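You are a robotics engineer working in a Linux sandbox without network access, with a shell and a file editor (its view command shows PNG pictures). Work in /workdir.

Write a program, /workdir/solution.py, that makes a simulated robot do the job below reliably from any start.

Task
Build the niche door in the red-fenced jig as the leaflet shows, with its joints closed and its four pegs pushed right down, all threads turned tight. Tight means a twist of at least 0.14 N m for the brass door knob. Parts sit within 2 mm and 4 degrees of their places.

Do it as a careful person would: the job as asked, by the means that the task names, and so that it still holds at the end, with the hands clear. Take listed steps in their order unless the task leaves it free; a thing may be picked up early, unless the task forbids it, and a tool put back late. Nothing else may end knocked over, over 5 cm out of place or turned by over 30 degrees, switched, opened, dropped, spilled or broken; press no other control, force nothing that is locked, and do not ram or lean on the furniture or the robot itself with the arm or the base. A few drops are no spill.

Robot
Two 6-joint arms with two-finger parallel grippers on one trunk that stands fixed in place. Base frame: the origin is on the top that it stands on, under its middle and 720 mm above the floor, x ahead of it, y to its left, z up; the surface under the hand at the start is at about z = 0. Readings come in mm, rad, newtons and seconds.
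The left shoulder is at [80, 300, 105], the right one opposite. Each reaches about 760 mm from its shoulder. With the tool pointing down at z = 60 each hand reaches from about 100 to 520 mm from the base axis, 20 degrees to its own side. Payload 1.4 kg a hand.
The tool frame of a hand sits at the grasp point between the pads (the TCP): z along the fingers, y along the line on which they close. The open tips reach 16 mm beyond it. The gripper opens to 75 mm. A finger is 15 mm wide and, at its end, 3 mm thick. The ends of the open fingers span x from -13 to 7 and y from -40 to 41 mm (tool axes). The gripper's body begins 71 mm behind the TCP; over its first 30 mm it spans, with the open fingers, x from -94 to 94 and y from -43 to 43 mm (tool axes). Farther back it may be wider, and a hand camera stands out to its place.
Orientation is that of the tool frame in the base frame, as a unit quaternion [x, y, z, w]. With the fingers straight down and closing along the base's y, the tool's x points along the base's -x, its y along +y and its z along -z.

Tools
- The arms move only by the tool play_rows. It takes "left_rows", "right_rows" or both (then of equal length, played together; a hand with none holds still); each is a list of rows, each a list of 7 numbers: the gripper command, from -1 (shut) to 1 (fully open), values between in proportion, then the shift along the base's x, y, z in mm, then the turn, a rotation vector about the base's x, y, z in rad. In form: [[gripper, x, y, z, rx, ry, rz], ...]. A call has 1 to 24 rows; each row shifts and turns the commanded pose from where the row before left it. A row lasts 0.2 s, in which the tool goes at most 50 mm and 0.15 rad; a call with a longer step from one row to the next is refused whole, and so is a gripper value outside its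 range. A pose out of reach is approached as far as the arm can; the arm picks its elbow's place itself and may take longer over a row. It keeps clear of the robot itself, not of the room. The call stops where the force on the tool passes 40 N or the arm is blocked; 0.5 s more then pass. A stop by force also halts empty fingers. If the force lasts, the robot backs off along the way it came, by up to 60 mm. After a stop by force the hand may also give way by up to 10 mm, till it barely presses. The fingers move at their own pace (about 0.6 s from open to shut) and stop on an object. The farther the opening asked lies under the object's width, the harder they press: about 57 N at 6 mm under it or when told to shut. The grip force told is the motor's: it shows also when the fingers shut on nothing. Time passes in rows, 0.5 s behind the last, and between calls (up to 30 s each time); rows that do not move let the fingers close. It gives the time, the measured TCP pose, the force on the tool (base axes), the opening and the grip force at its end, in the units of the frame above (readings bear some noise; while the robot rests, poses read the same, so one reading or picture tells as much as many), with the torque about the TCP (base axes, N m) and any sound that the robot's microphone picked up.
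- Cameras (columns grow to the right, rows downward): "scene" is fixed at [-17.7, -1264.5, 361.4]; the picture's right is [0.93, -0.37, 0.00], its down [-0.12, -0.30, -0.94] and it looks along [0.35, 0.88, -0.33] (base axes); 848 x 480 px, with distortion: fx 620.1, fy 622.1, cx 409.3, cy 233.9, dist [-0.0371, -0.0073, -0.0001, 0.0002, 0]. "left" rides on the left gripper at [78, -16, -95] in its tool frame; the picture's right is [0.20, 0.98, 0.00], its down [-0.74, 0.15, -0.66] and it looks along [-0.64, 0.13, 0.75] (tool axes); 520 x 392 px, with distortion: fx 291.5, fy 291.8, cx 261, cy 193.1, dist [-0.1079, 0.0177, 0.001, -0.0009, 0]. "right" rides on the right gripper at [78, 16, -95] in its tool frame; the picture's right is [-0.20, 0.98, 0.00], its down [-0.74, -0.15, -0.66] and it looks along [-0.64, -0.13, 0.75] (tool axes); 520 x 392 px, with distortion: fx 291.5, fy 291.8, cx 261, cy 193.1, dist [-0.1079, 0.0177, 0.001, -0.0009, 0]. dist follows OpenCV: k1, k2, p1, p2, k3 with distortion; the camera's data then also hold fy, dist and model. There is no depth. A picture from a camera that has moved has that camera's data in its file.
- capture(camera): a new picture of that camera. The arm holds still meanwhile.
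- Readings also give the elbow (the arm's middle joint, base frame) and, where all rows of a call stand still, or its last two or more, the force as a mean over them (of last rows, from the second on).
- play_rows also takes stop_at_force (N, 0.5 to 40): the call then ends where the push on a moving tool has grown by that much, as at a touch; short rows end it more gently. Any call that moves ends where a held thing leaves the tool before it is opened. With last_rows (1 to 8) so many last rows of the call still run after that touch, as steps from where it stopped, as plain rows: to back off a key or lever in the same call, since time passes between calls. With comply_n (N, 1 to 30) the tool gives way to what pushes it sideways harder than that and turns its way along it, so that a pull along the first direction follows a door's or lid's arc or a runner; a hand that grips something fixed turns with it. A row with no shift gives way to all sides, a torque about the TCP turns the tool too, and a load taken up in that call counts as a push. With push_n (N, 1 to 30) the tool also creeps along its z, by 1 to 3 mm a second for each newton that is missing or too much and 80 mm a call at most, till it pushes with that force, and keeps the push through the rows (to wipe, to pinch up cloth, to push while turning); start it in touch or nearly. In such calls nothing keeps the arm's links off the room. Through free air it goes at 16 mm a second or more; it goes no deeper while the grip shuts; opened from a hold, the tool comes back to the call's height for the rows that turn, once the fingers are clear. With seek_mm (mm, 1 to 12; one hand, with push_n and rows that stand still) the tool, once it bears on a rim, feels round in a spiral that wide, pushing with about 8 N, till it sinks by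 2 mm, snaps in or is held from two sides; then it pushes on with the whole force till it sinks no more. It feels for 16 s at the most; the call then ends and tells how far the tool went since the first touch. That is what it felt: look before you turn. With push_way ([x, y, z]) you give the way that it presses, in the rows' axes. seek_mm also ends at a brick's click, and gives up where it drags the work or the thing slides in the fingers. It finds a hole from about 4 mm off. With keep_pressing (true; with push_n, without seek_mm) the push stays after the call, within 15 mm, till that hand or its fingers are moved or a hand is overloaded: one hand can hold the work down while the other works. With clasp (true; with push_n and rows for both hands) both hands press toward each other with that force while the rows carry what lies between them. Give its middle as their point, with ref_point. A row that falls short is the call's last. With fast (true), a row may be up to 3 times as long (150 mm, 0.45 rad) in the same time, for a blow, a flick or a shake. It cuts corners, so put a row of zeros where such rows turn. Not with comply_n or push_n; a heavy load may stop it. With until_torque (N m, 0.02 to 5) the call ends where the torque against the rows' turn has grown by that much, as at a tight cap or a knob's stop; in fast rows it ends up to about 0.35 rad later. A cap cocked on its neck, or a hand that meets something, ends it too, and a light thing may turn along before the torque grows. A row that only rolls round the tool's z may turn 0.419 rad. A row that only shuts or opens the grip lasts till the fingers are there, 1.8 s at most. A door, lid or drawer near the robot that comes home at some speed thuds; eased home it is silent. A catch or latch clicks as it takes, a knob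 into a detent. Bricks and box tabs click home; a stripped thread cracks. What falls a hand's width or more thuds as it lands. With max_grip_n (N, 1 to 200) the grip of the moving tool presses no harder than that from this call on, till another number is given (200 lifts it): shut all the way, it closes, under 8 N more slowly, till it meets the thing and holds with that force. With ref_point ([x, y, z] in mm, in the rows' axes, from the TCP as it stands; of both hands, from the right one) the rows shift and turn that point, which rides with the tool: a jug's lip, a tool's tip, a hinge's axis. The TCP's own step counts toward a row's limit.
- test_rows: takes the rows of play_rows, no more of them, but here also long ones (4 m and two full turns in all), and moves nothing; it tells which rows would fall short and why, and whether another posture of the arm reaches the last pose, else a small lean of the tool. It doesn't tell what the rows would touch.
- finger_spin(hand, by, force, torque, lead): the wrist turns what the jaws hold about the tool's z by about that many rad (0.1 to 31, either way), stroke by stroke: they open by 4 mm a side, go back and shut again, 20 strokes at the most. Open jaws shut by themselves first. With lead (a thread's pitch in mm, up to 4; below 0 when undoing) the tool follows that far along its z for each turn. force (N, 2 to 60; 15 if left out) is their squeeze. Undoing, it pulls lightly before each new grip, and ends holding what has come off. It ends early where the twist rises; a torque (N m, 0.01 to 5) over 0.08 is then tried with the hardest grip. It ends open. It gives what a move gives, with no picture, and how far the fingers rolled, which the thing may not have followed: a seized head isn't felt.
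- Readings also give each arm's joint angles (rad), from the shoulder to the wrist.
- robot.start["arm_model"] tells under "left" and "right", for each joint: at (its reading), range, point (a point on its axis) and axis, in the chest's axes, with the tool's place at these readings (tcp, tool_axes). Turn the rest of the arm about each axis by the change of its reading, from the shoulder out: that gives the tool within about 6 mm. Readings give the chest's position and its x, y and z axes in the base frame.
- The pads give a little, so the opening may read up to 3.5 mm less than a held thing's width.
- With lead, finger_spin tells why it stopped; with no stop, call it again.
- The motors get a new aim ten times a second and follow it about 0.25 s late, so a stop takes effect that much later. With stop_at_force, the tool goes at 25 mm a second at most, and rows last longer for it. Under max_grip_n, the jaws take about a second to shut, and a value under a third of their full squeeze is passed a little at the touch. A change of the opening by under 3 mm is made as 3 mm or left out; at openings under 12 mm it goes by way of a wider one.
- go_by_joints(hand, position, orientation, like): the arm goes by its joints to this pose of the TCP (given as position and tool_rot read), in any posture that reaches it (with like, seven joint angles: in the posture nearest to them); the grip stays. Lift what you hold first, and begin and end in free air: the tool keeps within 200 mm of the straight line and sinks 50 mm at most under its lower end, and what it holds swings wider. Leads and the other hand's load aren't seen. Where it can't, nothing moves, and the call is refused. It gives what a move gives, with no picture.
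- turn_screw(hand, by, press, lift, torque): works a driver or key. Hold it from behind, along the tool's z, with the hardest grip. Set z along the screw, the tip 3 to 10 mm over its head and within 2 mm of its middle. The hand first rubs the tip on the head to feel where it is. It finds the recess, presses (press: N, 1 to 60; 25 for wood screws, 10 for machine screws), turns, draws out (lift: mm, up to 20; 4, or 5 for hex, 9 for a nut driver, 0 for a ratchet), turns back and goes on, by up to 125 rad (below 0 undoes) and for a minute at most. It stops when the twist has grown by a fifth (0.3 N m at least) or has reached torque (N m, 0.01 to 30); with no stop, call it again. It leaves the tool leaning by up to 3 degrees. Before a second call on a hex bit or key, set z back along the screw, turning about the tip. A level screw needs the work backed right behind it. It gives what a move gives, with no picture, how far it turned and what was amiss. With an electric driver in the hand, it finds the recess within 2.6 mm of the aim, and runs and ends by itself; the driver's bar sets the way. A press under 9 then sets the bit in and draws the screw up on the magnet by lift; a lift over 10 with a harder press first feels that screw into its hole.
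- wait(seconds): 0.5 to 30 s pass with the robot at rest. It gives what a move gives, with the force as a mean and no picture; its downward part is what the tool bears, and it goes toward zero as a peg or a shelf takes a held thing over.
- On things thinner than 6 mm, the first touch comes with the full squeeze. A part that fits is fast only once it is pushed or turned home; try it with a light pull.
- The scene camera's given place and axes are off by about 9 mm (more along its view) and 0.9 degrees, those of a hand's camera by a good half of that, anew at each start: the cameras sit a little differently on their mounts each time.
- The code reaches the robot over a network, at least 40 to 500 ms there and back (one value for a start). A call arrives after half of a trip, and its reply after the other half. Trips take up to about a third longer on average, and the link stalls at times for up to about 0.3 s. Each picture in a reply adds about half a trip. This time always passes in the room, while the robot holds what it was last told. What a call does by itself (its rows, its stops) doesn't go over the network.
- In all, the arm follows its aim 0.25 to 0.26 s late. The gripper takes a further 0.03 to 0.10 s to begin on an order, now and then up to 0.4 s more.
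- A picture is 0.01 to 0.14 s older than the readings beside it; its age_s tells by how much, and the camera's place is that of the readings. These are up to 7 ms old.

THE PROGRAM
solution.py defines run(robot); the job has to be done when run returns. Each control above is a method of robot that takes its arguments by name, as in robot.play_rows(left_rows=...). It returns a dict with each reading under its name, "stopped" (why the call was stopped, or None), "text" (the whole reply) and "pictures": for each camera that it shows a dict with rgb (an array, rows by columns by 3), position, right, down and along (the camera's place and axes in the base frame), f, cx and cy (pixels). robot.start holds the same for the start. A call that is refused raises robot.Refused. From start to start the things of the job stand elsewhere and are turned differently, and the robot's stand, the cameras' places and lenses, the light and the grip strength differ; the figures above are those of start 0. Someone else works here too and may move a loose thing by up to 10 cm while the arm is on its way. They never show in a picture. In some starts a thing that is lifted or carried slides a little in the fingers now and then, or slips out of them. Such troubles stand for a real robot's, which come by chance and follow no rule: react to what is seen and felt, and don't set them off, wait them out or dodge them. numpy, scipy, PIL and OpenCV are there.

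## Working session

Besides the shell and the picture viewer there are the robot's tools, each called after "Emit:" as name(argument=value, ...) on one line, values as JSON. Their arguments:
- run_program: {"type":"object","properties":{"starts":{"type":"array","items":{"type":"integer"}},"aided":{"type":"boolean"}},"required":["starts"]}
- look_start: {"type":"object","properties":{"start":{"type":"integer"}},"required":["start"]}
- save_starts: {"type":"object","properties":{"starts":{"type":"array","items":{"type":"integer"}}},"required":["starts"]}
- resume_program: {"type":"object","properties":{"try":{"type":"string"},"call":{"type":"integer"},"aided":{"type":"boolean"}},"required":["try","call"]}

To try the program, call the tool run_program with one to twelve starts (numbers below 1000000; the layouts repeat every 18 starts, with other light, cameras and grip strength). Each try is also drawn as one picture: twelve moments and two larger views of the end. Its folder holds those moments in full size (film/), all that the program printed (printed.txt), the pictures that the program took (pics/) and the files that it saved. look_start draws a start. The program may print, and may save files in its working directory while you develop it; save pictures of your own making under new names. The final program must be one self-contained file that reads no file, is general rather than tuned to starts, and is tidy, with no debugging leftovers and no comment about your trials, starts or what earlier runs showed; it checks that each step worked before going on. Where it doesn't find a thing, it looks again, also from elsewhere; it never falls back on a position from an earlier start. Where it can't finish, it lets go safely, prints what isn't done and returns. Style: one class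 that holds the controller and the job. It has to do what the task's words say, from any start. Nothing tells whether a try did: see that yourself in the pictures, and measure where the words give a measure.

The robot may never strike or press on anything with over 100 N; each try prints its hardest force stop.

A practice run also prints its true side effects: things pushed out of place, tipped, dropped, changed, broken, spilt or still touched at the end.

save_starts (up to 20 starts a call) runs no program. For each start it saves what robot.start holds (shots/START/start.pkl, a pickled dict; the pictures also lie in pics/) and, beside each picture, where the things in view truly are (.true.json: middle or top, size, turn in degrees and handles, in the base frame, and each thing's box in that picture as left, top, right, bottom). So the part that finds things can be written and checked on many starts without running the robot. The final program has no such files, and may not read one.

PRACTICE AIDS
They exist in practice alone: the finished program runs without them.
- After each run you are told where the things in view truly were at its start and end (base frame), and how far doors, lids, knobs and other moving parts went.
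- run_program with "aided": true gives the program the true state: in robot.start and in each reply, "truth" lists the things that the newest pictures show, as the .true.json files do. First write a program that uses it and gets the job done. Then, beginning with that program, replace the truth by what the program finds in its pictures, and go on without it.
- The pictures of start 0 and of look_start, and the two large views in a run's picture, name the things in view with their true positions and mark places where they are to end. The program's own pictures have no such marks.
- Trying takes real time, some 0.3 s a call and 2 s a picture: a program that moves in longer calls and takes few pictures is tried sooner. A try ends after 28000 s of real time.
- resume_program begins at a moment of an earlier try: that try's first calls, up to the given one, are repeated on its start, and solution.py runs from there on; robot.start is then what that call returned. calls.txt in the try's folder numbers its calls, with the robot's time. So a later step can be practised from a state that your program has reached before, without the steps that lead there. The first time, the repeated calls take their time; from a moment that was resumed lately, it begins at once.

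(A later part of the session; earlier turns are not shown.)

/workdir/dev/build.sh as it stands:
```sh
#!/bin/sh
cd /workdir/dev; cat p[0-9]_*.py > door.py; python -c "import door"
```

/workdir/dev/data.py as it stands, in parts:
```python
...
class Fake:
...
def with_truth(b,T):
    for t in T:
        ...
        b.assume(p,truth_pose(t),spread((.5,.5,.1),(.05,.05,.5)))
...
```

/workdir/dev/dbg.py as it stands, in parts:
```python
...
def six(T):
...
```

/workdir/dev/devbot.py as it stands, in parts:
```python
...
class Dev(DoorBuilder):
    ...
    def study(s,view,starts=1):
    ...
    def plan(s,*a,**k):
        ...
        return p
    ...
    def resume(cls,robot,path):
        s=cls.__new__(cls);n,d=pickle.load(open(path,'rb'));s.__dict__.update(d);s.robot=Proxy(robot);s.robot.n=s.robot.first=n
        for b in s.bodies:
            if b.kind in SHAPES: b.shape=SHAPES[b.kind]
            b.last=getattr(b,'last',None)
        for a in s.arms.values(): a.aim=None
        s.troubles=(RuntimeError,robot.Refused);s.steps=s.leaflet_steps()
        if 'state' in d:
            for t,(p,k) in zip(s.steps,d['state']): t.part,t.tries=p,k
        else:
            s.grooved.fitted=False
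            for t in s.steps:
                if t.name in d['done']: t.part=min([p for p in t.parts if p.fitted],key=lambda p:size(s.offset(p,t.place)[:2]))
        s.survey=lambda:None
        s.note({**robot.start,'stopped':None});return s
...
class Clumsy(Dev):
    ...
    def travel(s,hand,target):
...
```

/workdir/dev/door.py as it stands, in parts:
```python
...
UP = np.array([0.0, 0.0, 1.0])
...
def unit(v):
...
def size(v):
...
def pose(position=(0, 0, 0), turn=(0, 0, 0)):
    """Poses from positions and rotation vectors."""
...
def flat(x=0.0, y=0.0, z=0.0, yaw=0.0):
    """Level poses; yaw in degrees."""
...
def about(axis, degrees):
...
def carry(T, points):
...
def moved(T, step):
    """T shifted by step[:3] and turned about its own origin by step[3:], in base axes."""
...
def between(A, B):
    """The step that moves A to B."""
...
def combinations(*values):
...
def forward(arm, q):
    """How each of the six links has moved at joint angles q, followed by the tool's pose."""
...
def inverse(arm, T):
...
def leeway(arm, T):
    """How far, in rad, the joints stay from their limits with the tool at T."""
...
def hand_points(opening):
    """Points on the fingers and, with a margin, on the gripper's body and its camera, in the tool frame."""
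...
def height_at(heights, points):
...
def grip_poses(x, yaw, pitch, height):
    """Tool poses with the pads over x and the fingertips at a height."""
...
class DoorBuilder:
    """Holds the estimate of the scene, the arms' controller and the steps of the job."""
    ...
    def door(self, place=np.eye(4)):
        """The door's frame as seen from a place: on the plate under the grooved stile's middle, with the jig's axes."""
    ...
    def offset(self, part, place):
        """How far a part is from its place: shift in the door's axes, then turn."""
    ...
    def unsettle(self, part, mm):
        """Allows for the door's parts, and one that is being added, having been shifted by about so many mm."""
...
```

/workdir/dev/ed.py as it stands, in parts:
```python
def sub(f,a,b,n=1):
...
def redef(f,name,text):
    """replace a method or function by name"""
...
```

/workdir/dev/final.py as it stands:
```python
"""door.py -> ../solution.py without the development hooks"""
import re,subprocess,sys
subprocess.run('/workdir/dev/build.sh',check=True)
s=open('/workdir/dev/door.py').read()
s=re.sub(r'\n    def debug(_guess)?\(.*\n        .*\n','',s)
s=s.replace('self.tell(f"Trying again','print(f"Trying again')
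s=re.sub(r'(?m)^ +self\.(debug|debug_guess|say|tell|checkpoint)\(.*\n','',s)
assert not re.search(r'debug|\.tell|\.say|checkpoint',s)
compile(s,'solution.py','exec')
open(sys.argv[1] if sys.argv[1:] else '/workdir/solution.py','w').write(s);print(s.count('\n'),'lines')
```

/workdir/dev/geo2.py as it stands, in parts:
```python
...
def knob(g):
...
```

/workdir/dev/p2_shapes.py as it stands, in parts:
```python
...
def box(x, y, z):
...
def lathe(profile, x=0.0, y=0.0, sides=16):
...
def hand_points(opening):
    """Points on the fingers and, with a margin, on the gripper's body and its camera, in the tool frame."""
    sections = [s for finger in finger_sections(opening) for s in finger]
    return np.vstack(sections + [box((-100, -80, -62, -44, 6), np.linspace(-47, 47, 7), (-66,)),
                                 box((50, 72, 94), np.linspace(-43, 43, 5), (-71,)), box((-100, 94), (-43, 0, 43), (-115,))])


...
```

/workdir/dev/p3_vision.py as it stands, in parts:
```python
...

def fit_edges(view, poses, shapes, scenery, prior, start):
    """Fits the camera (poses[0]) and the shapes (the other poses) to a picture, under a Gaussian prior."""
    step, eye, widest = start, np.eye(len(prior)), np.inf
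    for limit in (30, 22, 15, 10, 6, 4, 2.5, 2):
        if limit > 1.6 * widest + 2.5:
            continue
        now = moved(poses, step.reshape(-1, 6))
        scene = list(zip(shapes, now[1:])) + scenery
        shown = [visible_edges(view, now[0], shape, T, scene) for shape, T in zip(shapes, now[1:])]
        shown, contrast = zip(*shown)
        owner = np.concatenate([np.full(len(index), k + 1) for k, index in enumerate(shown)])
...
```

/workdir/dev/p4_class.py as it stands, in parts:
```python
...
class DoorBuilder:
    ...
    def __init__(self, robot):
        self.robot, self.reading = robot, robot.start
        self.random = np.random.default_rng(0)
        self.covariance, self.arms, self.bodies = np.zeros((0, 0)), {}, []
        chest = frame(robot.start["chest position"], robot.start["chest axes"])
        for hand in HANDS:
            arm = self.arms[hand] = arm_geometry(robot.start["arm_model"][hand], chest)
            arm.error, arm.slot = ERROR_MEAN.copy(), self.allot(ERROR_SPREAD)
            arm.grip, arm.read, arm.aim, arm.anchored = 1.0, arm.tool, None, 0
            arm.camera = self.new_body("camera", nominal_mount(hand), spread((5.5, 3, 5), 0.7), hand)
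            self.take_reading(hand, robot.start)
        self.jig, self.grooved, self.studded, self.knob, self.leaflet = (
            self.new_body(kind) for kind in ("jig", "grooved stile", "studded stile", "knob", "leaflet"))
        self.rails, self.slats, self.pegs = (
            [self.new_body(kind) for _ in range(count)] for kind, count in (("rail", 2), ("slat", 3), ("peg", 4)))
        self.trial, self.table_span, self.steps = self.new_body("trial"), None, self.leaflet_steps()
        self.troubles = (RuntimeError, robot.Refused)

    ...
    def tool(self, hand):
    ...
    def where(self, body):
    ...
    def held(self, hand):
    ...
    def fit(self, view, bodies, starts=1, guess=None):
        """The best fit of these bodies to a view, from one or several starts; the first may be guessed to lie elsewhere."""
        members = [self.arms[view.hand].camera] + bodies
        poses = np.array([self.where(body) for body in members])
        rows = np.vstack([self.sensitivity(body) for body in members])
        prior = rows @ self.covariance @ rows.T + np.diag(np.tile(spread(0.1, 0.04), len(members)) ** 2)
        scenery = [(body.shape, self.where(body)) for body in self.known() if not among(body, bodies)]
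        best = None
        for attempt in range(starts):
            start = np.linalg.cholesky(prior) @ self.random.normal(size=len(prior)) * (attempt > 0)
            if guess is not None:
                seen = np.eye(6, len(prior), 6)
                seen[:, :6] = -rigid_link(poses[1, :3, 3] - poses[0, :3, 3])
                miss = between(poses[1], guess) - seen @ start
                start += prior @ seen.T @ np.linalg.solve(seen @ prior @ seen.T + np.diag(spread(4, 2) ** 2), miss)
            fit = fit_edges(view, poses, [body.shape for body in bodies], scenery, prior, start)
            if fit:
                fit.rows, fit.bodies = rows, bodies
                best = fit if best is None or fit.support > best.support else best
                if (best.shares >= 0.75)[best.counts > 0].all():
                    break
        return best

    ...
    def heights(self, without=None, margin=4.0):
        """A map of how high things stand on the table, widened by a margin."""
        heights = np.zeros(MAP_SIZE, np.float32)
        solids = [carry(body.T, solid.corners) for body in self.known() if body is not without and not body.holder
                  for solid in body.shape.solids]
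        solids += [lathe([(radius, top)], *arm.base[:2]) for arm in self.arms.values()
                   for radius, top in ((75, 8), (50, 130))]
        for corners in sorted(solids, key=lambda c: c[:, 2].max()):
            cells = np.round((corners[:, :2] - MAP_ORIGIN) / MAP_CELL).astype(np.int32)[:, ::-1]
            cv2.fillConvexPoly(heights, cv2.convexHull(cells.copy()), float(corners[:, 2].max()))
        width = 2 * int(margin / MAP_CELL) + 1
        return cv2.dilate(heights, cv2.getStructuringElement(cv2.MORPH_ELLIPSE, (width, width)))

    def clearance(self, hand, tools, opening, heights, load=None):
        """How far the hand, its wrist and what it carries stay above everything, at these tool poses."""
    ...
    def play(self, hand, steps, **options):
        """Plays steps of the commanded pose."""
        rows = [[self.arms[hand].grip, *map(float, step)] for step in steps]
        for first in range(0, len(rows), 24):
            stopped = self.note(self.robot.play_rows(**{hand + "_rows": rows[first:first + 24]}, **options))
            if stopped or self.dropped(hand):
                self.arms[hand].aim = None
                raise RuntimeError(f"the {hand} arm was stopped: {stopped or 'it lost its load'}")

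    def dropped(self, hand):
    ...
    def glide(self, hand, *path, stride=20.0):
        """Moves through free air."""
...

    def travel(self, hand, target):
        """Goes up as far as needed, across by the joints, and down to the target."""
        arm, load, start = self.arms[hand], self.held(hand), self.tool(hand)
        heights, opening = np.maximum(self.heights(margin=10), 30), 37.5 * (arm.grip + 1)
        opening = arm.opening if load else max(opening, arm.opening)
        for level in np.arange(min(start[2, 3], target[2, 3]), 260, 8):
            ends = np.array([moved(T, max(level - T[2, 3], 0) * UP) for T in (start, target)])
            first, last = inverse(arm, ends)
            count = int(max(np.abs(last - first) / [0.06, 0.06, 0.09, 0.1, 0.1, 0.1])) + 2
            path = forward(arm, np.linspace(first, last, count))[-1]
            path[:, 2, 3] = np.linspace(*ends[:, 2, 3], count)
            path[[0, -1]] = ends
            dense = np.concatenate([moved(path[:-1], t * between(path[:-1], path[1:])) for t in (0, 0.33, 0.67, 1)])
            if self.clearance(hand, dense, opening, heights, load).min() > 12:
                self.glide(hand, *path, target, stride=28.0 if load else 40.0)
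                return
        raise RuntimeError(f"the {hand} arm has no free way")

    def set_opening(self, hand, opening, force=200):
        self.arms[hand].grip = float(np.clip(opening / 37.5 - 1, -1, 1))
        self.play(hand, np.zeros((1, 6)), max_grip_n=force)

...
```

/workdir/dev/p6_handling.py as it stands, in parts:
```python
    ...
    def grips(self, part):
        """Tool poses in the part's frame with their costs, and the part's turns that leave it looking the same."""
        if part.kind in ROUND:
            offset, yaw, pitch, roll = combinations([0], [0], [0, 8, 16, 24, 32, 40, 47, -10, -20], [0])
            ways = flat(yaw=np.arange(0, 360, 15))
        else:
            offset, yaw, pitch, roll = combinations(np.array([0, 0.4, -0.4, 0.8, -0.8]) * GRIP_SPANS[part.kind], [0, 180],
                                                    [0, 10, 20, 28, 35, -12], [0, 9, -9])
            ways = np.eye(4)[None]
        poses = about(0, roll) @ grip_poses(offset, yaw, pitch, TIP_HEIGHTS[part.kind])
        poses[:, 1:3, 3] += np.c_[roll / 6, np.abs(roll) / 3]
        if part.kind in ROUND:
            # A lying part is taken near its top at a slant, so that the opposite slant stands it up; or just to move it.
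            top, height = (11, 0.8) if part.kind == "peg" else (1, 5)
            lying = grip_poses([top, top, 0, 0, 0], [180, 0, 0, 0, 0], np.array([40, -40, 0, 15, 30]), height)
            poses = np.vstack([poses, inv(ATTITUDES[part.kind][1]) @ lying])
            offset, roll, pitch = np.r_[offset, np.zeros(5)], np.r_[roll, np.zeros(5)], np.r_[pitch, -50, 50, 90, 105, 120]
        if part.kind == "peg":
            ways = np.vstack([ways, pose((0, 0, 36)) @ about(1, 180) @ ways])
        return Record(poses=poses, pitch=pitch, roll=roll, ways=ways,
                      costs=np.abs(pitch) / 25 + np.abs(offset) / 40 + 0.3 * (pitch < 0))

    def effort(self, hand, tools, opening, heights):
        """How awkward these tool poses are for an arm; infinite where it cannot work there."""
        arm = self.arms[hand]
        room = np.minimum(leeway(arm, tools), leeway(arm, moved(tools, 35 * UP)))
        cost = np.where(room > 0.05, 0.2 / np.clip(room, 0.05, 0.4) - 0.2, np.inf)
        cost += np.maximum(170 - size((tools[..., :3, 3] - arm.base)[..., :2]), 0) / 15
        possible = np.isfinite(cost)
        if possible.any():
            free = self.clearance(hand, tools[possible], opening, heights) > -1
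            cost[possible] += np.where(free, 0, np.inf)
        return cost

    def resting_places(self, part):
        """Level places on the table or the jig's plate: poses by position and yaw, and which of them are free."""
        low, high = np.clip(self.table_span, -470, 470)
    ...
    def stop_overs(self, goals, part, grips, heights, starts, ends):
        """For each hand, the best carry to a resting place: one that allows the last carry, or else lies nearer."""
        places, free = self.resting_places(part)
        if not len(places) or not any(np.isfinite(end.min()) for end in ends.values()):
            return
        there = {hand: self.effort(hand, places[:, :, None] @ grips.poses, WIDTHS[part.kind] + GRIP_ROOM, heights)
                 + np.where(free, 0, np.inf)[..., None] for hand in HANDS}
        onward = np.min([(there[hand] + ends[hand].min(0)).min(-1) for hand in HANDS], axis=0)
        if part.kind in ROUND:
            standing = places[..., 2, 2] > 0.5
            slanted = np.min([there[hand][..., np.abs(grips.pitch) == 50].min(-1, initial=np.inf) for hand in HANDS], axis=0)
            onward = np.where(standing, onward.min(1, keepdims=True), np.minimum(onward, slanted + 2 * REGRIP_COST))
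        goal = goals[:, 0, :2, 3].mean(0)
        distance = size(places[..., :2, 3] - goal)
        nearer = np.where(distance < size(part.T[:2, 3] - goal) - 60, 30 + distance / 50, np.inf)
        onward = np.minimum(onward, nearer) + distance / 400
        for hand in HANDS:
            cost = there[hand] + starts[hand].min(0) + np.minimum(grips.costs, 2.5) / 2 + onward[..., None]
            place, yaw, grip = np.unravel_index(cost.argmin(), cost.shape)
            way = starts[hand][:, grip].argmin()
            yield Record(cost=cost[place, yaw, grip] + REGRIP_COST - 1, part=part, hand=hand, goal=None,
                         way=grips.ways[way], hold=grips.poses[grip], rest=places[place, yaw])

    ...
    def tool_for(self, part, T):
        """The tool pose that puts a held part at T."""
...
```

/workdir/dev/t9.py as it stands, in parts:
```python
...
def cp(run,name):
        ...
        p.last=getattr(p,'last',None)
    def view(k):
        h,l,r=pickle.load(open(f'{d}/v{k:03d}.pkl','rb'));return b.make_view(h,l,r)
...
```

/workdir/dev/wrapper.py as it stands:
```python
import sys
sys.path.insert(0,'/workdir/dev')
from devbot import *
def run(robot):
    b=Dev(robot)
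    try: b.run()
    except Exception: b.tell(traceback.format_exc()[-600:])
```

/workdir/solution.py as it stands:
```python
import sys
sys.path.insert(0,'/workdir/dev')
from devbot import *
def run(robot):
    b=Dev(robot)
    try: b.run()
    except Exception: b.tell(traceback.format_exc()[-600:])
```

View /workdir/out/a.png

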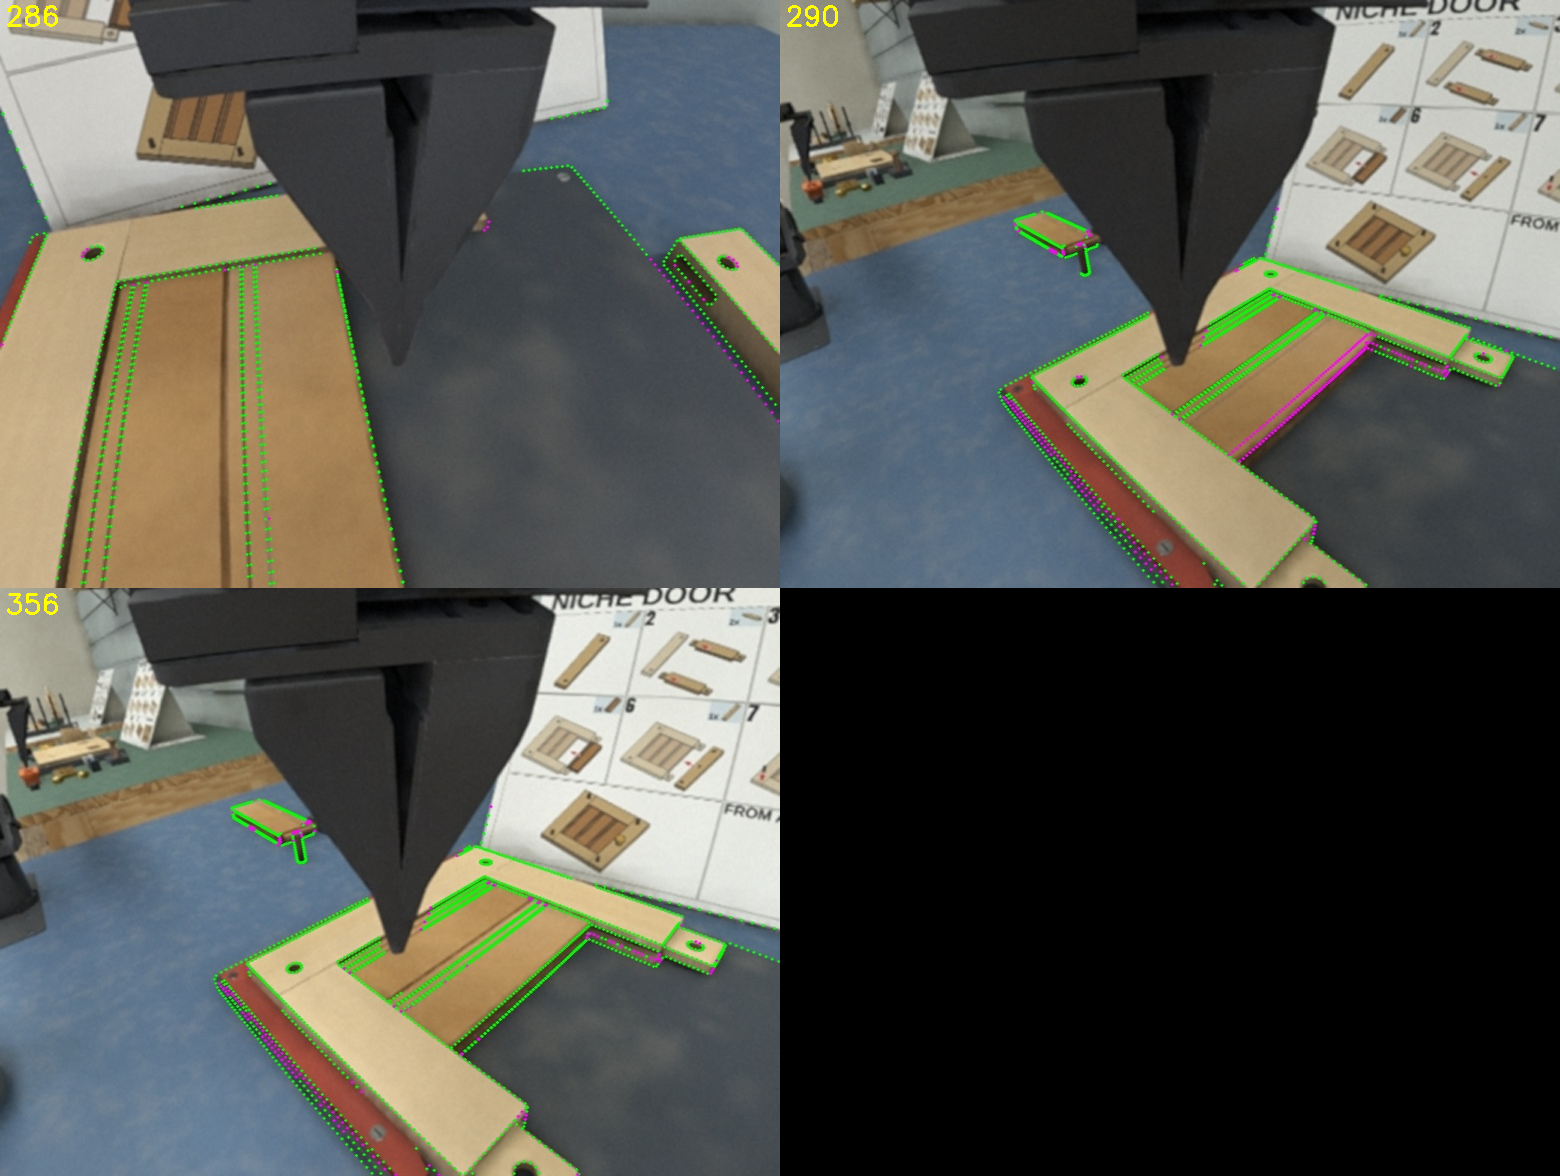

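```bash
cd /workdir/dev; export OMP_NUM_THREADS=1 OPENBLAS_NUM_THREADS=1; cat > /tmp/e.py <<'EOF'
from ed import *
sub('p2_shapes.py','''    return np.vstack(sections + [box((-100, -80, -62, -44, 6), np.linspace(-47, 47, 7), (-66,)),
                                 box((50, 72, 94), np.linspace(-43, 43, 5), (-71,)), box((-100, 94), (-43, 0, 43), (-115,))])''',
'''    body = [box((-100, -80, -62, -44, 6), np.linspace(-47, 47, 7), (-66,)), box((-100,), (-47, 0, 47), (-115,))]
    camera = [box((x,), np.linspace(-36, 36, 5), (z,)) for x, z in ((45, -90), (78, -76), (98, -92), (90, -115))]
    return np.vstack(sections + body + camera)''')
sub('p3_vision.py','''def fit_edges(view, poses, shapes, scenery, prior, start):
    """Fits the camera (poses[0]) and the shapes (the other poses) to a picture, under a Gaussian prior."""
    step, eye, widest = start, np.eye(len(prior)), np.inf''','''def fit_edges(view, poses, shapes, scenery, prior, start, narrow):
    """Fits the camera (poses[0]) and the shapes (the other poses) to a picture, under a Gaussian prior.

    A narrow fit keeps to the edges next to its start, so that a bolder line close by cannot draw it off.
    """
    step, eye, widest = start, np.eye(len(prior)), 2 if narrow else np.inf''')
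sub('p4_class.py','''            start = np.linalg.cholesky(prior) @ self.random.normal(size=len(prior)) * (attempt > 0)''',
'''            narrow = attempt == starts - 1 > 0 and guess is None
            start = np.linalg.cholesky(prior) @ self.random.normal(size=len(prior)) * (attempt > 0 and not narrow)''')
sub('p4_class.py','scenery, prior, start)','scenery, prior, start, narrow)')
sub('p4_class.py','''        solids += [lathe([(radius, top)], *arm.base[:2]) for arm in self.arms.values()
                   for radius, top in ((75, 8), (50, 130))]''','''        solids += [lathe([(radius, top)], *arm.base[:2] + arm.error[12:14]) for arm in self.arms.values()
                   for radius, top in ((75, 8), (60, 170))]''')
sub('p4_class.py','arm.grip, arm.read, arm.aim, arm.anchored = 1.0, arm.tool, None, 0','arm.grip, arm.read, arm.aim, arm.anchored, arm.balked = 1.0, arm.tool, None, 0, []')
sub('p4_class.py','''                self.arms[hand].aim = None
                raise RuntimeError(f"the {hand} arm was stopped''','''                self.arms[hand].aim = None
                self.arms[hand].balked += [] if self.dropped(hand) else [self.tool(hand)]
                raise RuntimeError(f"the {hand} arm was stopped''')
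redef('p4_class.py','travel','''    def travel(self, hand, target):
        """Goes up as far as needed, across by the joints, drawn in if that saves much height, and down to the target."""
        arm, load, start = self.arms[hand], self.held(hand), self.tool(hand)
        heights, opening = np.maximum(self.heights(margin=10), 30), 37.5 * (arm.grip + 1)
        opening = arm.opening if load else max(opening, arm.opening)
        ways = zip(*combinations(np.arange(min(start[2, 3], target[2, 3]), 260, 8), [0, 60, 130]))
        for level, tuck in sorted(ways, key=lambda way: way[0] + 0.7 * way[1]):
            ends = np.array([moved(T, max(level - T[2, 3], 0) * UP) for T in (start, target)])
            first, last = inverse(arm, ends)
            count = int(max(np.abs(last - first) / [0.06, 0.06, 0.09, 0.1, 0.1, 0.1])) + 2
            path = forward(arm, np.linspace(first, last, count))[-1]
            path[:, 2, 3] = np.linspace(*ends[:, 2, 3], count)
            out, bow = path[:, :2, 3] - arm.base[:2], np.clip(2 * np.sin(np.linspace(0, np.pi, count)), 0, 1)
            path[:, :2, 3] -= unit(out) * np.clip(size(out) - 230, 0, tuck * bow)[:, None]
            path[[0, -1]] = ends
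            dense = np.concatenate([moved(path[:-1], t * between(path[:-1], path[1:])) for t in (0, 0.33, 0.67, 1)])
            if self.clearance(hand, dense, opening, heights, load).min() > 12:
                self.glide(hand, *path, target, stride=28.0 if load else 40.0)
                return
        raise RuntimeError(f"the {hand} arm has no free way")
''')
sub('p6_handling.py','[0, 8, 16, 24, 32, 40, 47, -10, -20]','[0, 8, 16, 24, 32, 40, 46, 51, -10, -20]')
sub('p6_handling.py','np.array([40, -40, 0, 15, 30])','np.array([47, -38, 0, 15, 30])')
sub('p6_handling.py','np.r_[pitch, -50, 50, 90, 105, 120]','np.r_[pitch, -43, 52, 90, 105, 120]')
sub('p6_handling.py','there[hand][..., np.abs(grips.pitch) == 50].min(-1, initial=np.inf)','there[hand][..., -5:-3].min(-1)')
redef('p6_handling.py','effort','''    def effort(self, hand, tools, opening, heights):
        """How awkward these tool poses are for an arm, more so where it has balked; infinite where it cannot work."""
        arm = self.arms[hand]
        room = np.minimum(leeway(arm, tools), leeway(arm, moved(tools, 35 * UP)) + 0.08)
        cost = np.where(room > -0.01, 0.2 / np.clip(room, 0.05, 0.4) - 0.2 + 200 * np.maximum(0.05 - room, 0), np.inf)
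        cost += np.maximum(170 - size((tools[..., :3, 3] - arm.base)[..., :2]), 0) / 15
        for T in arm.balked:
            cost += 5 * ((size((tools - T)[..., :2, 3]) < 35) & ((tools * T)[..., :3, :3].sum((-1, -2)) > 2.96))
        possible = np.isfinite(cost)
        if possible.any():
            free = self.clearance(hand, tools[possible], opening, heights) > -1
            cost[possible] += np.where(free, 0, np.inf)
        return cost
''')
sub('devbot.py','for a in s.arms.values(): a.aim=None',"for a in s.arms.values(): a.aim=None;a.balked=getattr(a,'balked',[])")
sub('t9.py','    def view(k):',"    for a in b.arms.values(): a.balked=getattr(a,'balked',[])\n    def view(k):")
EOF
PYTHONPATH=. python /tmp/e.py; ./build.sh; grep -n "fit_edges" *.py | grep -v "^p\|^door"; cat > t28.py <<'EOF'
from t27 import *
place=flat(0,-195,19);turns=place@flat(yaw=np.arange(0,360,15));sw=-120
for run in ('031_start43','031_start46'):
    b,view=cp(run,'knob')
    goals=b.door(place)@np.stack([moved(turns,18*UP),turns@flat(yaw=sw/2),turns@flat(yaw=sw)],1)
    for i in range(3):
        p=b.plan([b.knob],goals,True);print(run,p and (p.hand,round(p.cost,1),six(b.knob.T@p.way@p.hold@about(1,180)).round(),None if p.rest is None else six(p.rest).round()))
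        if not p or p.rest is None: break
        b.knob.T=p.rest
b,view=cp('031_start44','rail1_1');b.glide=lambda h,*p,**k:print('path',np.array(p)[::3,:3,3].round().tolist())
r=b.held('right');place=flat(102.5,-97.5,0,90);t=time.time()
b.travel('right',b.tool_for(r,b.door()@pose((-3.5,-43,14))@place));print(time.time()-t)
b,view=cp('031_start44','rail2');place=flat(-102.5,-97.5,0,-90);goals=b.door()@pose([[(3.5,-43,0),(0,0,0)]])@place
p=b.plan([x for x in b.rails if not x.fitted],goals);print(p.hand,p.cost,six(p.part.T@p.way@p.hold@about(1,180)).round())
b,view=cp('031_start46','slat2_1');s=[x for x in b.slats if not x.fitted and abs(x.T[1,3]+160)<20][0];s.T=b.door()@flat(0,-94)
b.unsettle(s,3);b.study(view(302),8);print(b.offset(s,flat(0,-95)).round(1))
EOF
python t28.py; python t14.py
```

```text
edgestat.py:16:        ft=fit_edges(v,np.array([P[0],T]),[sh],scene[:i]+scene[i+1:],np.diag(np.r_[spread(.05,.02),spread((1,1,.3),(.2,.2,.5))]**2),np.zeros(12))
t18.py:14:        f=fit_edges(g.view,poses,[b.jig.shape,b.grooved.shape],[],prior,start)
031_start43 ('right', np.float64(6.4), array([ 526., -330.,   25.,    0.,    0.,  106.]), array([260., -36.,  12.,   0.,   0.,   0.]))
031_start43 ('left', np.float64(1.9), array([260., -36.,  37.,   0.,   0.,  45.]), None)
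031_start46 ('right', np.float64(6.0), array([ 667., -480.,   24.,   -0.,  -51.,   13.]), array([ 350., -335.,   12.,    0.,    0.,   30.]))
031_start46 ('right', np.float64(0.6), array([ 350., -335.,   37.,    0.,   -0.,   30.]), None)
path [[483.0, -267.0, 150.0], [360.0, -238.0, 150.0], [364.0, -198.0, 150.0], [364.0, -157.0, 150.0], [361.0, -113.0, 150.0], [413.0, -19.0, 150.0]]
0.10099482536315918
right 2.8499999999999996 [ 261. -310.   26.   -0.  -20.    2.]
[ 0.1  1.   0.  -0.  -0.   0. ]
1 R R!7 R R R28 R R L R R32 R
0 R R R R R R R L R R32 R40R
2 R35 RR L L L R L L L L RL
3 R R R R28R LR R R L R32 L40 R
4 R35 RR L L L R L L L L32 R32L
5 R35 RR L L L R L L L L RL
7 R35 R L L L R L L L L RL
8 R35 R L L L R L L L L RL
6 RR35 RR L L L R L L L L R
9 R35 RR L L L R L L L L RL
10 R R R LR LR R R L R L40 NONE[array([ 680., -480.,  -40.])]
12 R35 R L L L RL L L L L RL
11 R35 R L L LL RL L L L L RL
13 RL R L L LL R L L L L RL
14 R R R LR LR NONE[array([ 592., -640.,   32.])] R L R L40 R
16 R35 R L L L R L L L L LL
15 L R L L L RR L L L L RL
17 R R35R R R LR R R R R LR47 R
```

```bash
cd /workdir/dev; export OMP_NUM_THREADS=1 OPENBLAS_NUM_THREADS=1; cat > t29.py <<'EOF'
from data import *
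np.set_printoptions(linewidth=200)
st,V,T=load(28);b=DoorBuilder(Fake(st));with_truth(b,T);print(six(b.leaflet.T),six(b.knob.T))
yaws=np.arange(-40,41,5);arm=b.arms['right'];H=b.heights(b.knob)
print('     ',yaws)
for p in (40,43,46,49,51,54):
    t=pose(b.knob.T[:3,3])@grip_poses(0,yaws,p,9)
    print(p,'lee',np.minimum(leeway(arm,t),leeway(arm,moved(t,35*UP))+.08).round(2));print('   clr',b.clearance('right',t,50,H).round().astype(int))
t=(pose(b.knob.T[:3,3])@grip_poses(0,np.array([0.]),51,9))[0];P=carry(t,hand_points(50));h=height_at(H,P);print(hand_points(50)[P[:,2]<h].round(),P[P[:,2]<h].round(),h[P[:,2]<h])
EOF
python t29.py; cp /workdir/shots/10/pics/*scene.png /workdir/out/a.png 2>/dev/null || ls /workdir/shots/10
```

```text
[ 530.76 -234.32    0.      0.      0.     11.  ] [ 680. -480.    0.    0.    0.  -40.]
      [-40 -35 -30 -25 -20 -15 -10  -5   0   5  10  15  20  25  30  35  40]
40 lee [-0.3 -0.3 -0.3 -0.3 -0.3 -0.3 -0.3 -0.3 -0.3 -0.3 -0.3 -0.3 -0.3 -0.3 -0.3 -0.3 -0.3]
   clr [-153 -153 -127 -127 -101 -101 -101  -75  -75  -36    9    9    9    9    9    9  -47]
43 lee [-0.22 -0.22 -0.22 -0.09 -0.03 -0.02 -0.05 -0.22 -0.22 -0.22 -0.3  -0.3  -0.3  -0.3  -0.3  -0.3  -0.3 ]
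   clr [-156 -156 -130 -130 -104 -104 -104  -78  -78  -39    9    9    9    9    9    9    9]
46 lee [-0.03  0.12  0.19  0.24  0.26  0.27  0.26  0.22  0.16  0.06 -0.22 -0.22 -0.3  -0.3  -0.3  -0.3  -0.3 ]
   clr [-158 -132 -132 -132 -106 -106 -106  -80  -80  -42    9    9    9    9    9    9    9]
49 lee [ 0.25  0.33  0.38  0.42  0.44  0.44  0.43  0.4   0.36  0.29  0.19  0.03 -0.22 -0.3  -0.3  -0.3  -0.3 ]
   clr [-161 -135 -135 -135 -109 -109  -86  -83  -83    9    9    9    9    9    9    9    9]
51 lee [ 0.36  0.43  0.48  0.51  0.53  0.53  0.52  0.5   0.46  0.4   0.32  0.2  -0.02 -0.22 -0.3  -0.3  -0.3 ]
   clr [-163 -137 -137 -113 -111 -111  -87  -85  -85  -22    6    6    6    6    6    6    6]
54 lee [ 0.5   0.56  0.6   0.63  0.64  0.64  0.64  0.61  0.58  0.53  0.46  0.36  0.23 -0.03 -0.3  -0.3  -0.3 ]
   clr [-166 -140 -140 -114 -114 -114  -88  -88  -62  -26   -2   -2   -2   -2   -2   -2   -2]
[[  8.  47. -52.]
 [  7.  48. -68.]
 [  6.  47. -66.]] [[ 628. -433.   50.]
 [ 616. -432.   61.]
 [ 618. -433.   61.]] [135.1 109.1 109.1]
```

View /workdir/runs/031_start46/film.png

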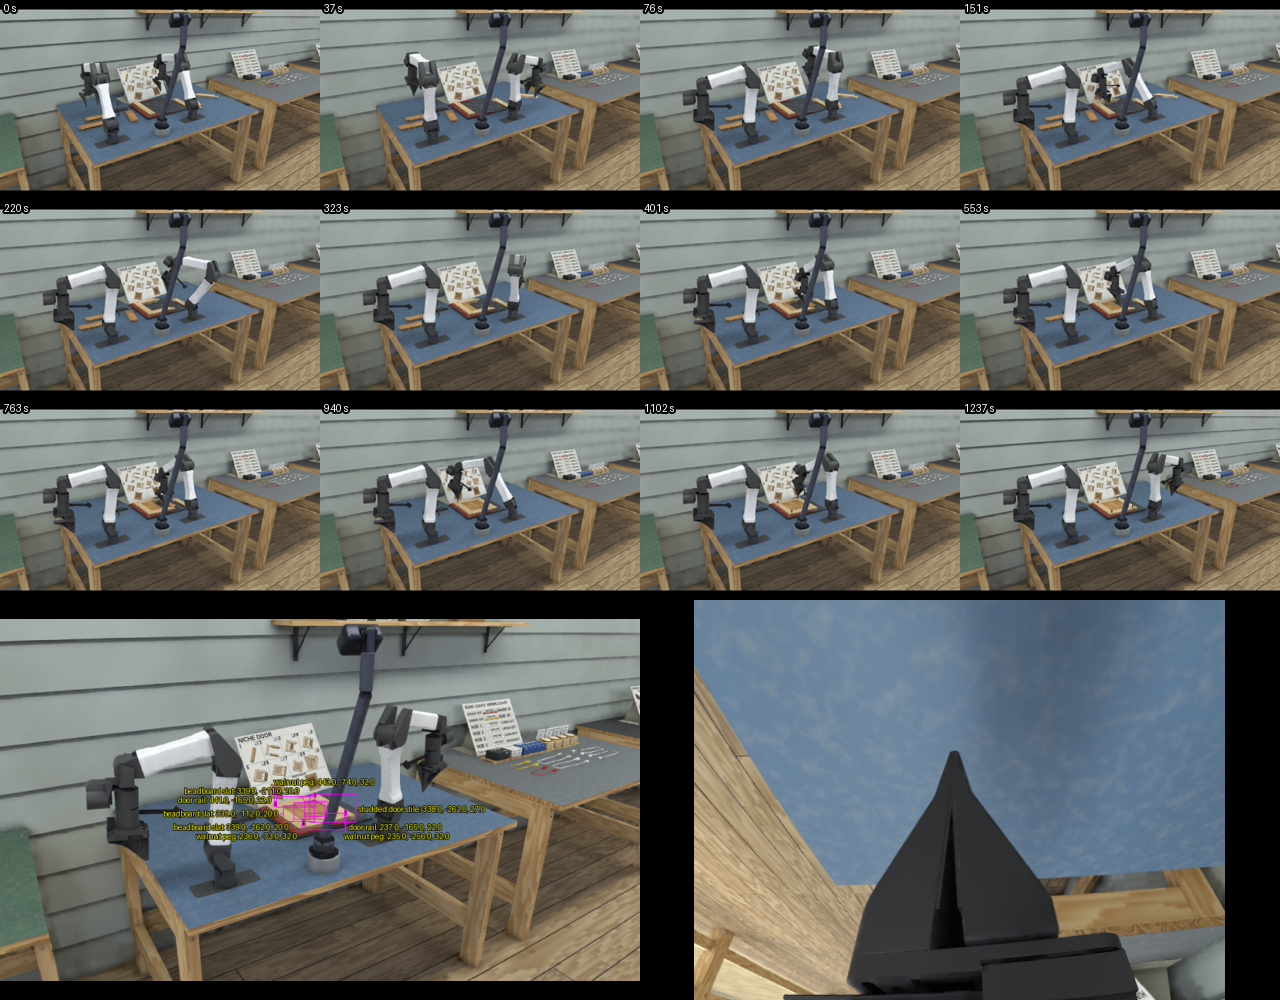

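```bash
cd /workdir/dev; export OMP_NUM_THREADS=1 OPENBLAS_NUM_THREADS=1; sed -i 's/ways = flat(yaw=np.arange(0, 360, 15))/ways = flat(yaw=np.arange(0, 360, 5))/' p6_handling.py; ./build.sh; python t14.py 10 17 1; cp wrapper.py ../solution.py
```

```text
17 R R35R R R LR R R R R LR47 R
1 R R!7 R R R28 R R L R R32 R
10 R R R LR LR R R L R L40 R51R
```

Emit:
run_program(starts=[43,44,46,49,51,37], aided=true)

```text
start 43: the program ran to its end; ended at 1414 s after 793 calls; force stops 0; side effects: none; picture: runs/032_start43/film.png
truly, at the start (base frame, mm): studded door stile middle [392.0, -106.0, 15.0], turned -89.0 degrees; door rail middle [341.0, -182.0, 10.0], turned -7.0 degrees; door rail middle [322.0, -394.0, 10.0], turned 81.0 degrees; beadboard slat middle [284.0, 334.0, 8.0], turned -87.0 degrees; beadboard slat middle [228.0, 438.0, 8.0], turned -75.0 degrees; beadboard slat middle [127.0, 574.0, 8.0], turned 78.0 degrees; walnut peg middle [464.0, 454.0, 18.0], turned -101.0 degrees; walnut peg middle [587.0, 360.0, 18.0], turned -64.0 degrees; walnut peg middle [511.0, 298.0, 18.0], turned 66.0 degrees; walnut peg middle [472.0, 361.0, 18.0], turned -79.0 degrees; brass door knob middle [524.0, -327.0, 14.0], turned 21.0 degrees; grooved door stile middle [340.0, 233.0, 22.0], turned -90.0 degrees
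truly, at the end (base frame, mm): studded door stile middle [340.0, 38.0, 27.0], turned -90.0 degrees; door rail middle [442.0, 136.0, 22.0], turned 90.0 degrees; door rail middle [237.0, 136.0, 22.0], turned -90.0 degrees; beadboard slat middle [340.0, 138.0, 20.0], turned -90.0 degrees; beadboard slat middle [340.0, 188.0, 20.0], turned -90.0 degrees; beadboard slat middle [340.0, 88.0, 20.0], turned -90.0 degrees; walnut peg middle [236.0, 226.0, 32.0], turned -27.0 degrees; walnut peg middle [237.0, 45.0, 32.0], turned -73.0 degrees; walnut peg middle [444.0, 45.0, 32.0], turned 45.0 degrees; walnut peg middle [443.0, 226.0, 32.0], turned -75.0 degrees; brass door knob middle [340.0, 38.0, 45.0], turned -84.0 degrees; grooved door stile middle [340.0, 233.0, 22.0], turned -90.0 degrees
search slat [134. 572.   0.]
found [232. 574.  -0.  -0.   0. 168.]
hold slat True [-0.7 -0.1  4.4  0.3 -0.3 -0.1]
tight [ 0.1   0.28 -0.01  0.24  0.5   0.6 ] idle 0.05 strokes 11
The door is built.

start 44: the program ran to its end; ended at 1934 s after 1005 calls; force stops 0; side effects: none; picture: runs/032_start44/film.png
truly, at the start (base frame, mm): studded door stile middle [284.0, -138.0, 15.0], turned -101.0 degrees; door rail middle [535.0, -303.0, 10.0], turned -33.0 degrees; door rail middle [232.0, -314.0, 10.0], turned -177.0 degrees; beadboard slat middle [237.0, 336.0, 8.0], turned -102.0 degrees; beadboard slat middle [331.0, 488.0, 8.0], turned -76.0 degrees; beadboard slat middle [329.0, 597.0, 8.0], turned -101.0 degrees; walnut peg middle [563.0, 498.0, 18.0], turned 139.0 degrees; walnut peg middle [464.0, 411.0, 18.0], turned -175.0 degrees; walnut peg middle [530.0, 412.0, 18.0], turned -61.0 degrees; walnut peg middle [402.0, 307.0, 18.0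], turned -71.0 degrees; brass door knob middle [461.0, -163.0, 14.0], turned -19.0 degrees; grooved door stile middle [340.0, 233.0, 22.0], turned -90.0 degrees; leaflet middle [588.0, 91.0, 133.0], turned -91.0 degrees
truly, at the end (base frame, mm): studded door stile middle [341.0, 38.0, 27.0], turned -90.0 degrees; door rail middle [443.0, 135.0, 22.0], turned 90.0 degrees; door rail middle [238.0, 135.0, 22.0], turned -90.0 degrees; beadboard slat middle [340.0, 188.0, 20.0], turned -90.0 degrees; beadboard slat middle [340.0, 138.0, 20.0], turned -90.0 degrees; beadboard slat middle [341.0, 88.0, 20.0], turned -90.0 degrees; walnut peg middle [238.0, 44.0, 32.0], turned 137.0 degrees; walnut peg middle [236.0, 226.0, 32.0], turned -93.0 degrees; walnut peg middle [444.0, 45.0, 32.0], turned -45.0 degrees; walnut peg middle [443.0, 226.0, 32.0], turned -75.0 degrees; brass door knob middle [341.0, 38.0, 45.0], turned -83.0 degrees; grooved door stile middle [340.0, 233.0, 22.0], turned -90.0 degrees; leaflet middle [588.0, 91.0, 133.0], turned -91.0 degrees
Trying again: the right arm was stopped: out of reach.
hold rail True [ 2.5  0.3  4.8  0.1 -4.4  0.3]
slat [ -0.5 -53.4   0.3  -0.   -0.   -0. ]
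apart rail 1 [  1.9 -16.1   0.2  -0.1  -0.    1.2]
Trying again: the knob does not show on its stud.
Trying again: the knob does not show on its stud.
tight [ 0.33 -0.01  0.09  0.25  0.36  0.71] idle 0.07 strokes 3
The door is built.

start 46: the program ran to its end; ended at 1571 s after 855 calls; force stops 0; side effects: none; picture: runs/032_start46/film.png
truly, at the start (base frame, mm): studded door stile middle [274.0, -395.0, 15.0], turned -90.0 degrees; door rail middle [334.0, -682.0, 10.0], turned -137.0 degrees; door rail middle [251.0, -503.0, 10.0], turned -26.0 degrees; beadboard slat middle [298.0, 55.0, 8.0], turned -103.0 degrees; beadboard slat middle [395.0, 266.0, 8.0], turned 178.0 degrees; beadboard slat middle [297.0, 339.0, 8.0], turned 179.0 degrees; walnut peg middle [537.0, 51.0, 18.0], turned -45.0 degrees; walnut peg middle [358.0, 125.0, 18.0], turned -41.0 degrees; walnut peg middle [416.0, 106.0, 18.0], turned 26.0 degrees; walnut peg middle [428.0, -7.0, 18.0], turned 46.0 degrees; leaflet middle [625.0, -216.0, 133.0], turned -79.0 degrees; grooved door stile middle [340.0, -67.0, 22.0], turned -90.0 degrees
truly, at the end (base frame, mm): studded door stile middle [339.0, -262.0, 27.0], turned -90.0 degrees; door rail middle [237.0, -164.0, 22.0], turned -90.0 degrees; door rail middle [442.0, -164.0, 22.0], turned 90.0 degrees; beadboard slat middle [340.0, -112.0, 20.0], turned -90.0 degrees; beadboard slat middle [340.0, -162.0, 20.0], turned -90.0 degrees; beadboard slat middle [340.0, -211.0, 20.0], turned -90.0 degrees; walnut peg middle [236.0, -255.0, 32.0], turned -19.0 degrees; walnut peg middle [236.0, -73.0, 32.0], turned 1.0 degrees; walnut peg middle [443.0, -255.0, 32.0], turned -15.0 degrees; walnut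 peg middle [443.0, -74.0, 32.0], turned 44.0 degrees; brass door knob middle [339.0, -262.0, 45.0], turned 56.0 degrees; grooved door stile middle [339.0, -67.0, 22.0], turned -90.0 degrees
Trying again: the peg does not find its seat.
search knob [ 673. -476.    0.]
found [ 672. -476.   -0.    0.   -0.   -0.]
tight [0.19 0.31 0.   0.14 0.39 0.5 ] idle 0.04 strokes 9
The door is built.

start 49: the program ran to its end; ended at 1014 s after 587 calls; force stops 0; side effects: none; picture: runs/032_start49/film.png
truly, at the start (base frame, mm): studded door stile middle [242.0, -95.0, 15.0], turned -103.0 degrees; door rail middle [223.0, -203.0, 10.0], turned 0.0 degrees; door rail middle [366.0, -357.0, 10.0], turned 152.0 degrees; beadboard slat middle [227.0, 346.0, 8.0], turned -87.0 degrees; beadboard slat middle [323.0, 462.0, 8.0], turned -92.0 degrees; beadboard slat middle [303.0, 594.0, 8.0], turned 135.0 degrees; walnut peg middle [558.0, 500.0, 18.0], turned 119.0 degrees; walnut peg middle [503.0, 393.0, 18.0], turned -73.0 degrees; walnut peg middle [467.0, 394.0, 18.0], turned 151.0 degrees; walnut peg middle [479.0, 427.0, 18.0], turned 40.0 degrees; brass door knob middle [409.0, -205.0, 14.0], turned 53.0 degrees; grooved door stile middle [340.0, 233.0, 22.0], turned -90.0 degrees
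truly, at the end (base frame, mm): studded door stile middle [340.0, 36.0, 27.0], turned -89.0 degrees; door rail middle [442.0, 135.0, 22.0], turned 90.0 degrees; door rail middle [237.0, 135.0, 22.0], turned -89.0 degrees; beadboard slat middle [340.0, 138.0, 20.0], turned -90.0 degrees; beadboard slat middle [339.0, 188.0, 20.0], turned -90.0 degrees; beadboard slat middle [340.0, 88.0, 20.0], turned -90.0 degrees; walnut peg middle [236.0, 43.0, 43.0], turned 95.0 degrees; walnut peg middle [444.0, 44.0, 32.0], turned -113.0 degrees; walnut peg middle [442.0, 227.0, 32.0], turned 124.0 degrees; walnut peg middle [236.0, 227.0, 32.0], turned 115.0 degrees; brass door knob middle [409.0, -205.0, 14.0], turned 53.0 degrees; grooved door stile middle [339.0, 233.0, 22.0], turned -90.0 degrees
peg [-1.4  4.1 10.1 -0.   0.  -0.2]
search peg [230.  46.  24.]
found [210. 151.  24.   5.  90. -85.]
Trying again: no peg could be taken.
Trying again: no peg could be taken.
Trying again: no peg could be taken.
Trying again: no peg could be taken.
Trying again: no peg could be taken.
Giving up: the step 'peg 4' keeps failing.
Not done: peg 4, knob, door against the back fence.

start 51: the program ran to its end; ended at 1340 s after 757 calls; force stops 0; side effects: none; picture: runs/032_start51/film.png
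truly, at the start (base frame, mm): studded door stile middle [308.0, -86.0, 15.0], turned -87.0 degrees; door rail middle [200.0, -181.0, 10.0], turned -2.0 degrees; door rail middle [327.0, -341.0, 10.0], turned 85.0 degrees; beadboard slat middle [226.0, 342.0, 8.0], turned -104.0 degrees; beadboard slat middle [295.0, 440.0, 8.0], turned -89.0 degrees; beadboard slat middle [371.0, 599.0, 8.0], turned -32.0 degrees; walnut peg middle [498.0, 548.0, 18.0], turned -107.0 degrees; walnut peg middle [344.0, 305.0, 18.0], turned -89.0 degrees; walnut peg middle [374.0, 324.0, 18.0], turned -58.0 degrees; brass door knob middle [479.0, -221.0, 14.0], turned 19.0 degrees; grooved door stile middle [340.0, 233.0, 22.0], turned -90.0 degrees; leaflet middle [624.0, 53.0, 133.0], turned -101.0 degrees
truly, at the end (base frame, mm): studded door stile middle [341.0, 38.0, 27.0], turned -90.0 degrees; door rail middle [443.0, 136.0, 22.0], turned 90.0 degrees; door rail middle [238.0, 136.0, 22.0], turned -90.0 degrees; beadboard slat middle [341.0, 138.0, 20.0], turned -90.0 degrees; beadboard slat middle [340.0, 188.0, 20.0], turned -90.0 degrees; beadboard slat middle [341.0, 88.0, 20.0], turned -90.0 degrees; walnut peg middle [444.0, 45.0, 32.0], turned -104.0 degrees; walnut peg middle [237.0, 45.0, 32.0], turned 1.0 degrees; walnut peg middle [237.0, 227.0, 32.0], turned -115.0 degrees; walnut peg middle [444.0, 226.0, 32.0], turned -32.0 degrees; brass door knob middle [341.0, 38.0, 45.0], turned 11.0 degrees; grooved door stile middle [340.0, 233.0, 22.0], turned -90.0 degrees
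tight [ 0.39 -0.01  0.19  0.3   0.46  0.7 ] idle 0.04 strokes 9
The door is built.

start 37: the program ran to its end; ended at 1745 s after 912 calls; force stops 0; side effects: none; picture: runs/032_start37/film.png
truly, at the start (base frame, mm): studded door stile middle [228.0, -526.0, 15.0], turned -88.0 degrees; door rail middle [238.0, -805.0, 10.0], turned 177.0 degrees; door rail middle [341.0, -691.0, 10.0], turned -25.0 degrees; beadboard slat middle [203.0, -74.0, 8.0], turned 89.0 degrees; beadboard slat middle [206.0, 8.0, 8.0], turned -83.0 degrees; beadboard slat middle [329.0, 160.0, 8.0], turned 6.0 degrees; walnut peg middle [502.0, 151.0, 18.0], turned -124.0 degrees; walnut peg middle [543.0, 18.0, 18.0], turned -115.0 degrees; walnut peg middle [495.0, -24.0, 18.0], turned -19.0 degrees; walnut peg middle [384.0, -14.0, 18.0], turned -79.0 degrees; brass door knob middle [457.0, -536.0, 14.0], turned 179.0 degrees; grooved door stile middle [340.0, -167.0, 22.0], turned -90.0 degrees; leaflet middle [617.0, -303.0, 133.0], turned -86.0 degrees
truly, at the end (base frame, mm): studded door stile middle [339.0, -362.0, 27.0], turned -90.0 degrees; door rail middle [237.0, -264.0, 22.0], turned -90.0 degrees; door rail middle [442.0, -264.0, 22.0], turned 90.0 degrees; beadboard slat middle [339.0, -262.0, 20.0], turned -90.0 degrees; beadboard slat middle [339.0, -212.0, 20.0], turned -90.0 degrees; beadboard slat middle [339.0, -311.0, 20.0], turned -90.0 degrees; walnut peg middle [443.0, -355.0, 32.0], turned -135.0 degrees; walnut peg middle [236.0, -174.0, 32.0], turned -20.0 degrees; walnut peg middle [443.0, -174.0, 32.0], turned -105.0 degrees; brass door knob middle [339.0, -362.0, 45.0], turned -166.0 degrees; grooved door stile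 middle [339.0, -167.0, 22.0], turned -90.0 degrees
hold rail True [ 1.5 -0.   5.7 -0.  -1.5  0.3]
apart rail 1 [ 1.2 -4.6 -0.1 -0.   0.   0.6]
hold studded stile True [ 1.9  0.1 21.1 -0.   0.7  0.1]
Trying again: the right arm was stopped: it lost its load.
search studded stile [ 335. -404.   19.]
Trying again: the right arm was stopped: stopped in row 4 (right hand): the held thing left the tool; the commanded pose is now the measured one.
search studded stile [ 335. -404.   19.]
found [ 101. -583.    0.    0.   -0.  -93.]
tight [ 0.35 -0.06  0.2   0.34  0.46  0.66] idle 0.05 strokes 9
The door is built.
```

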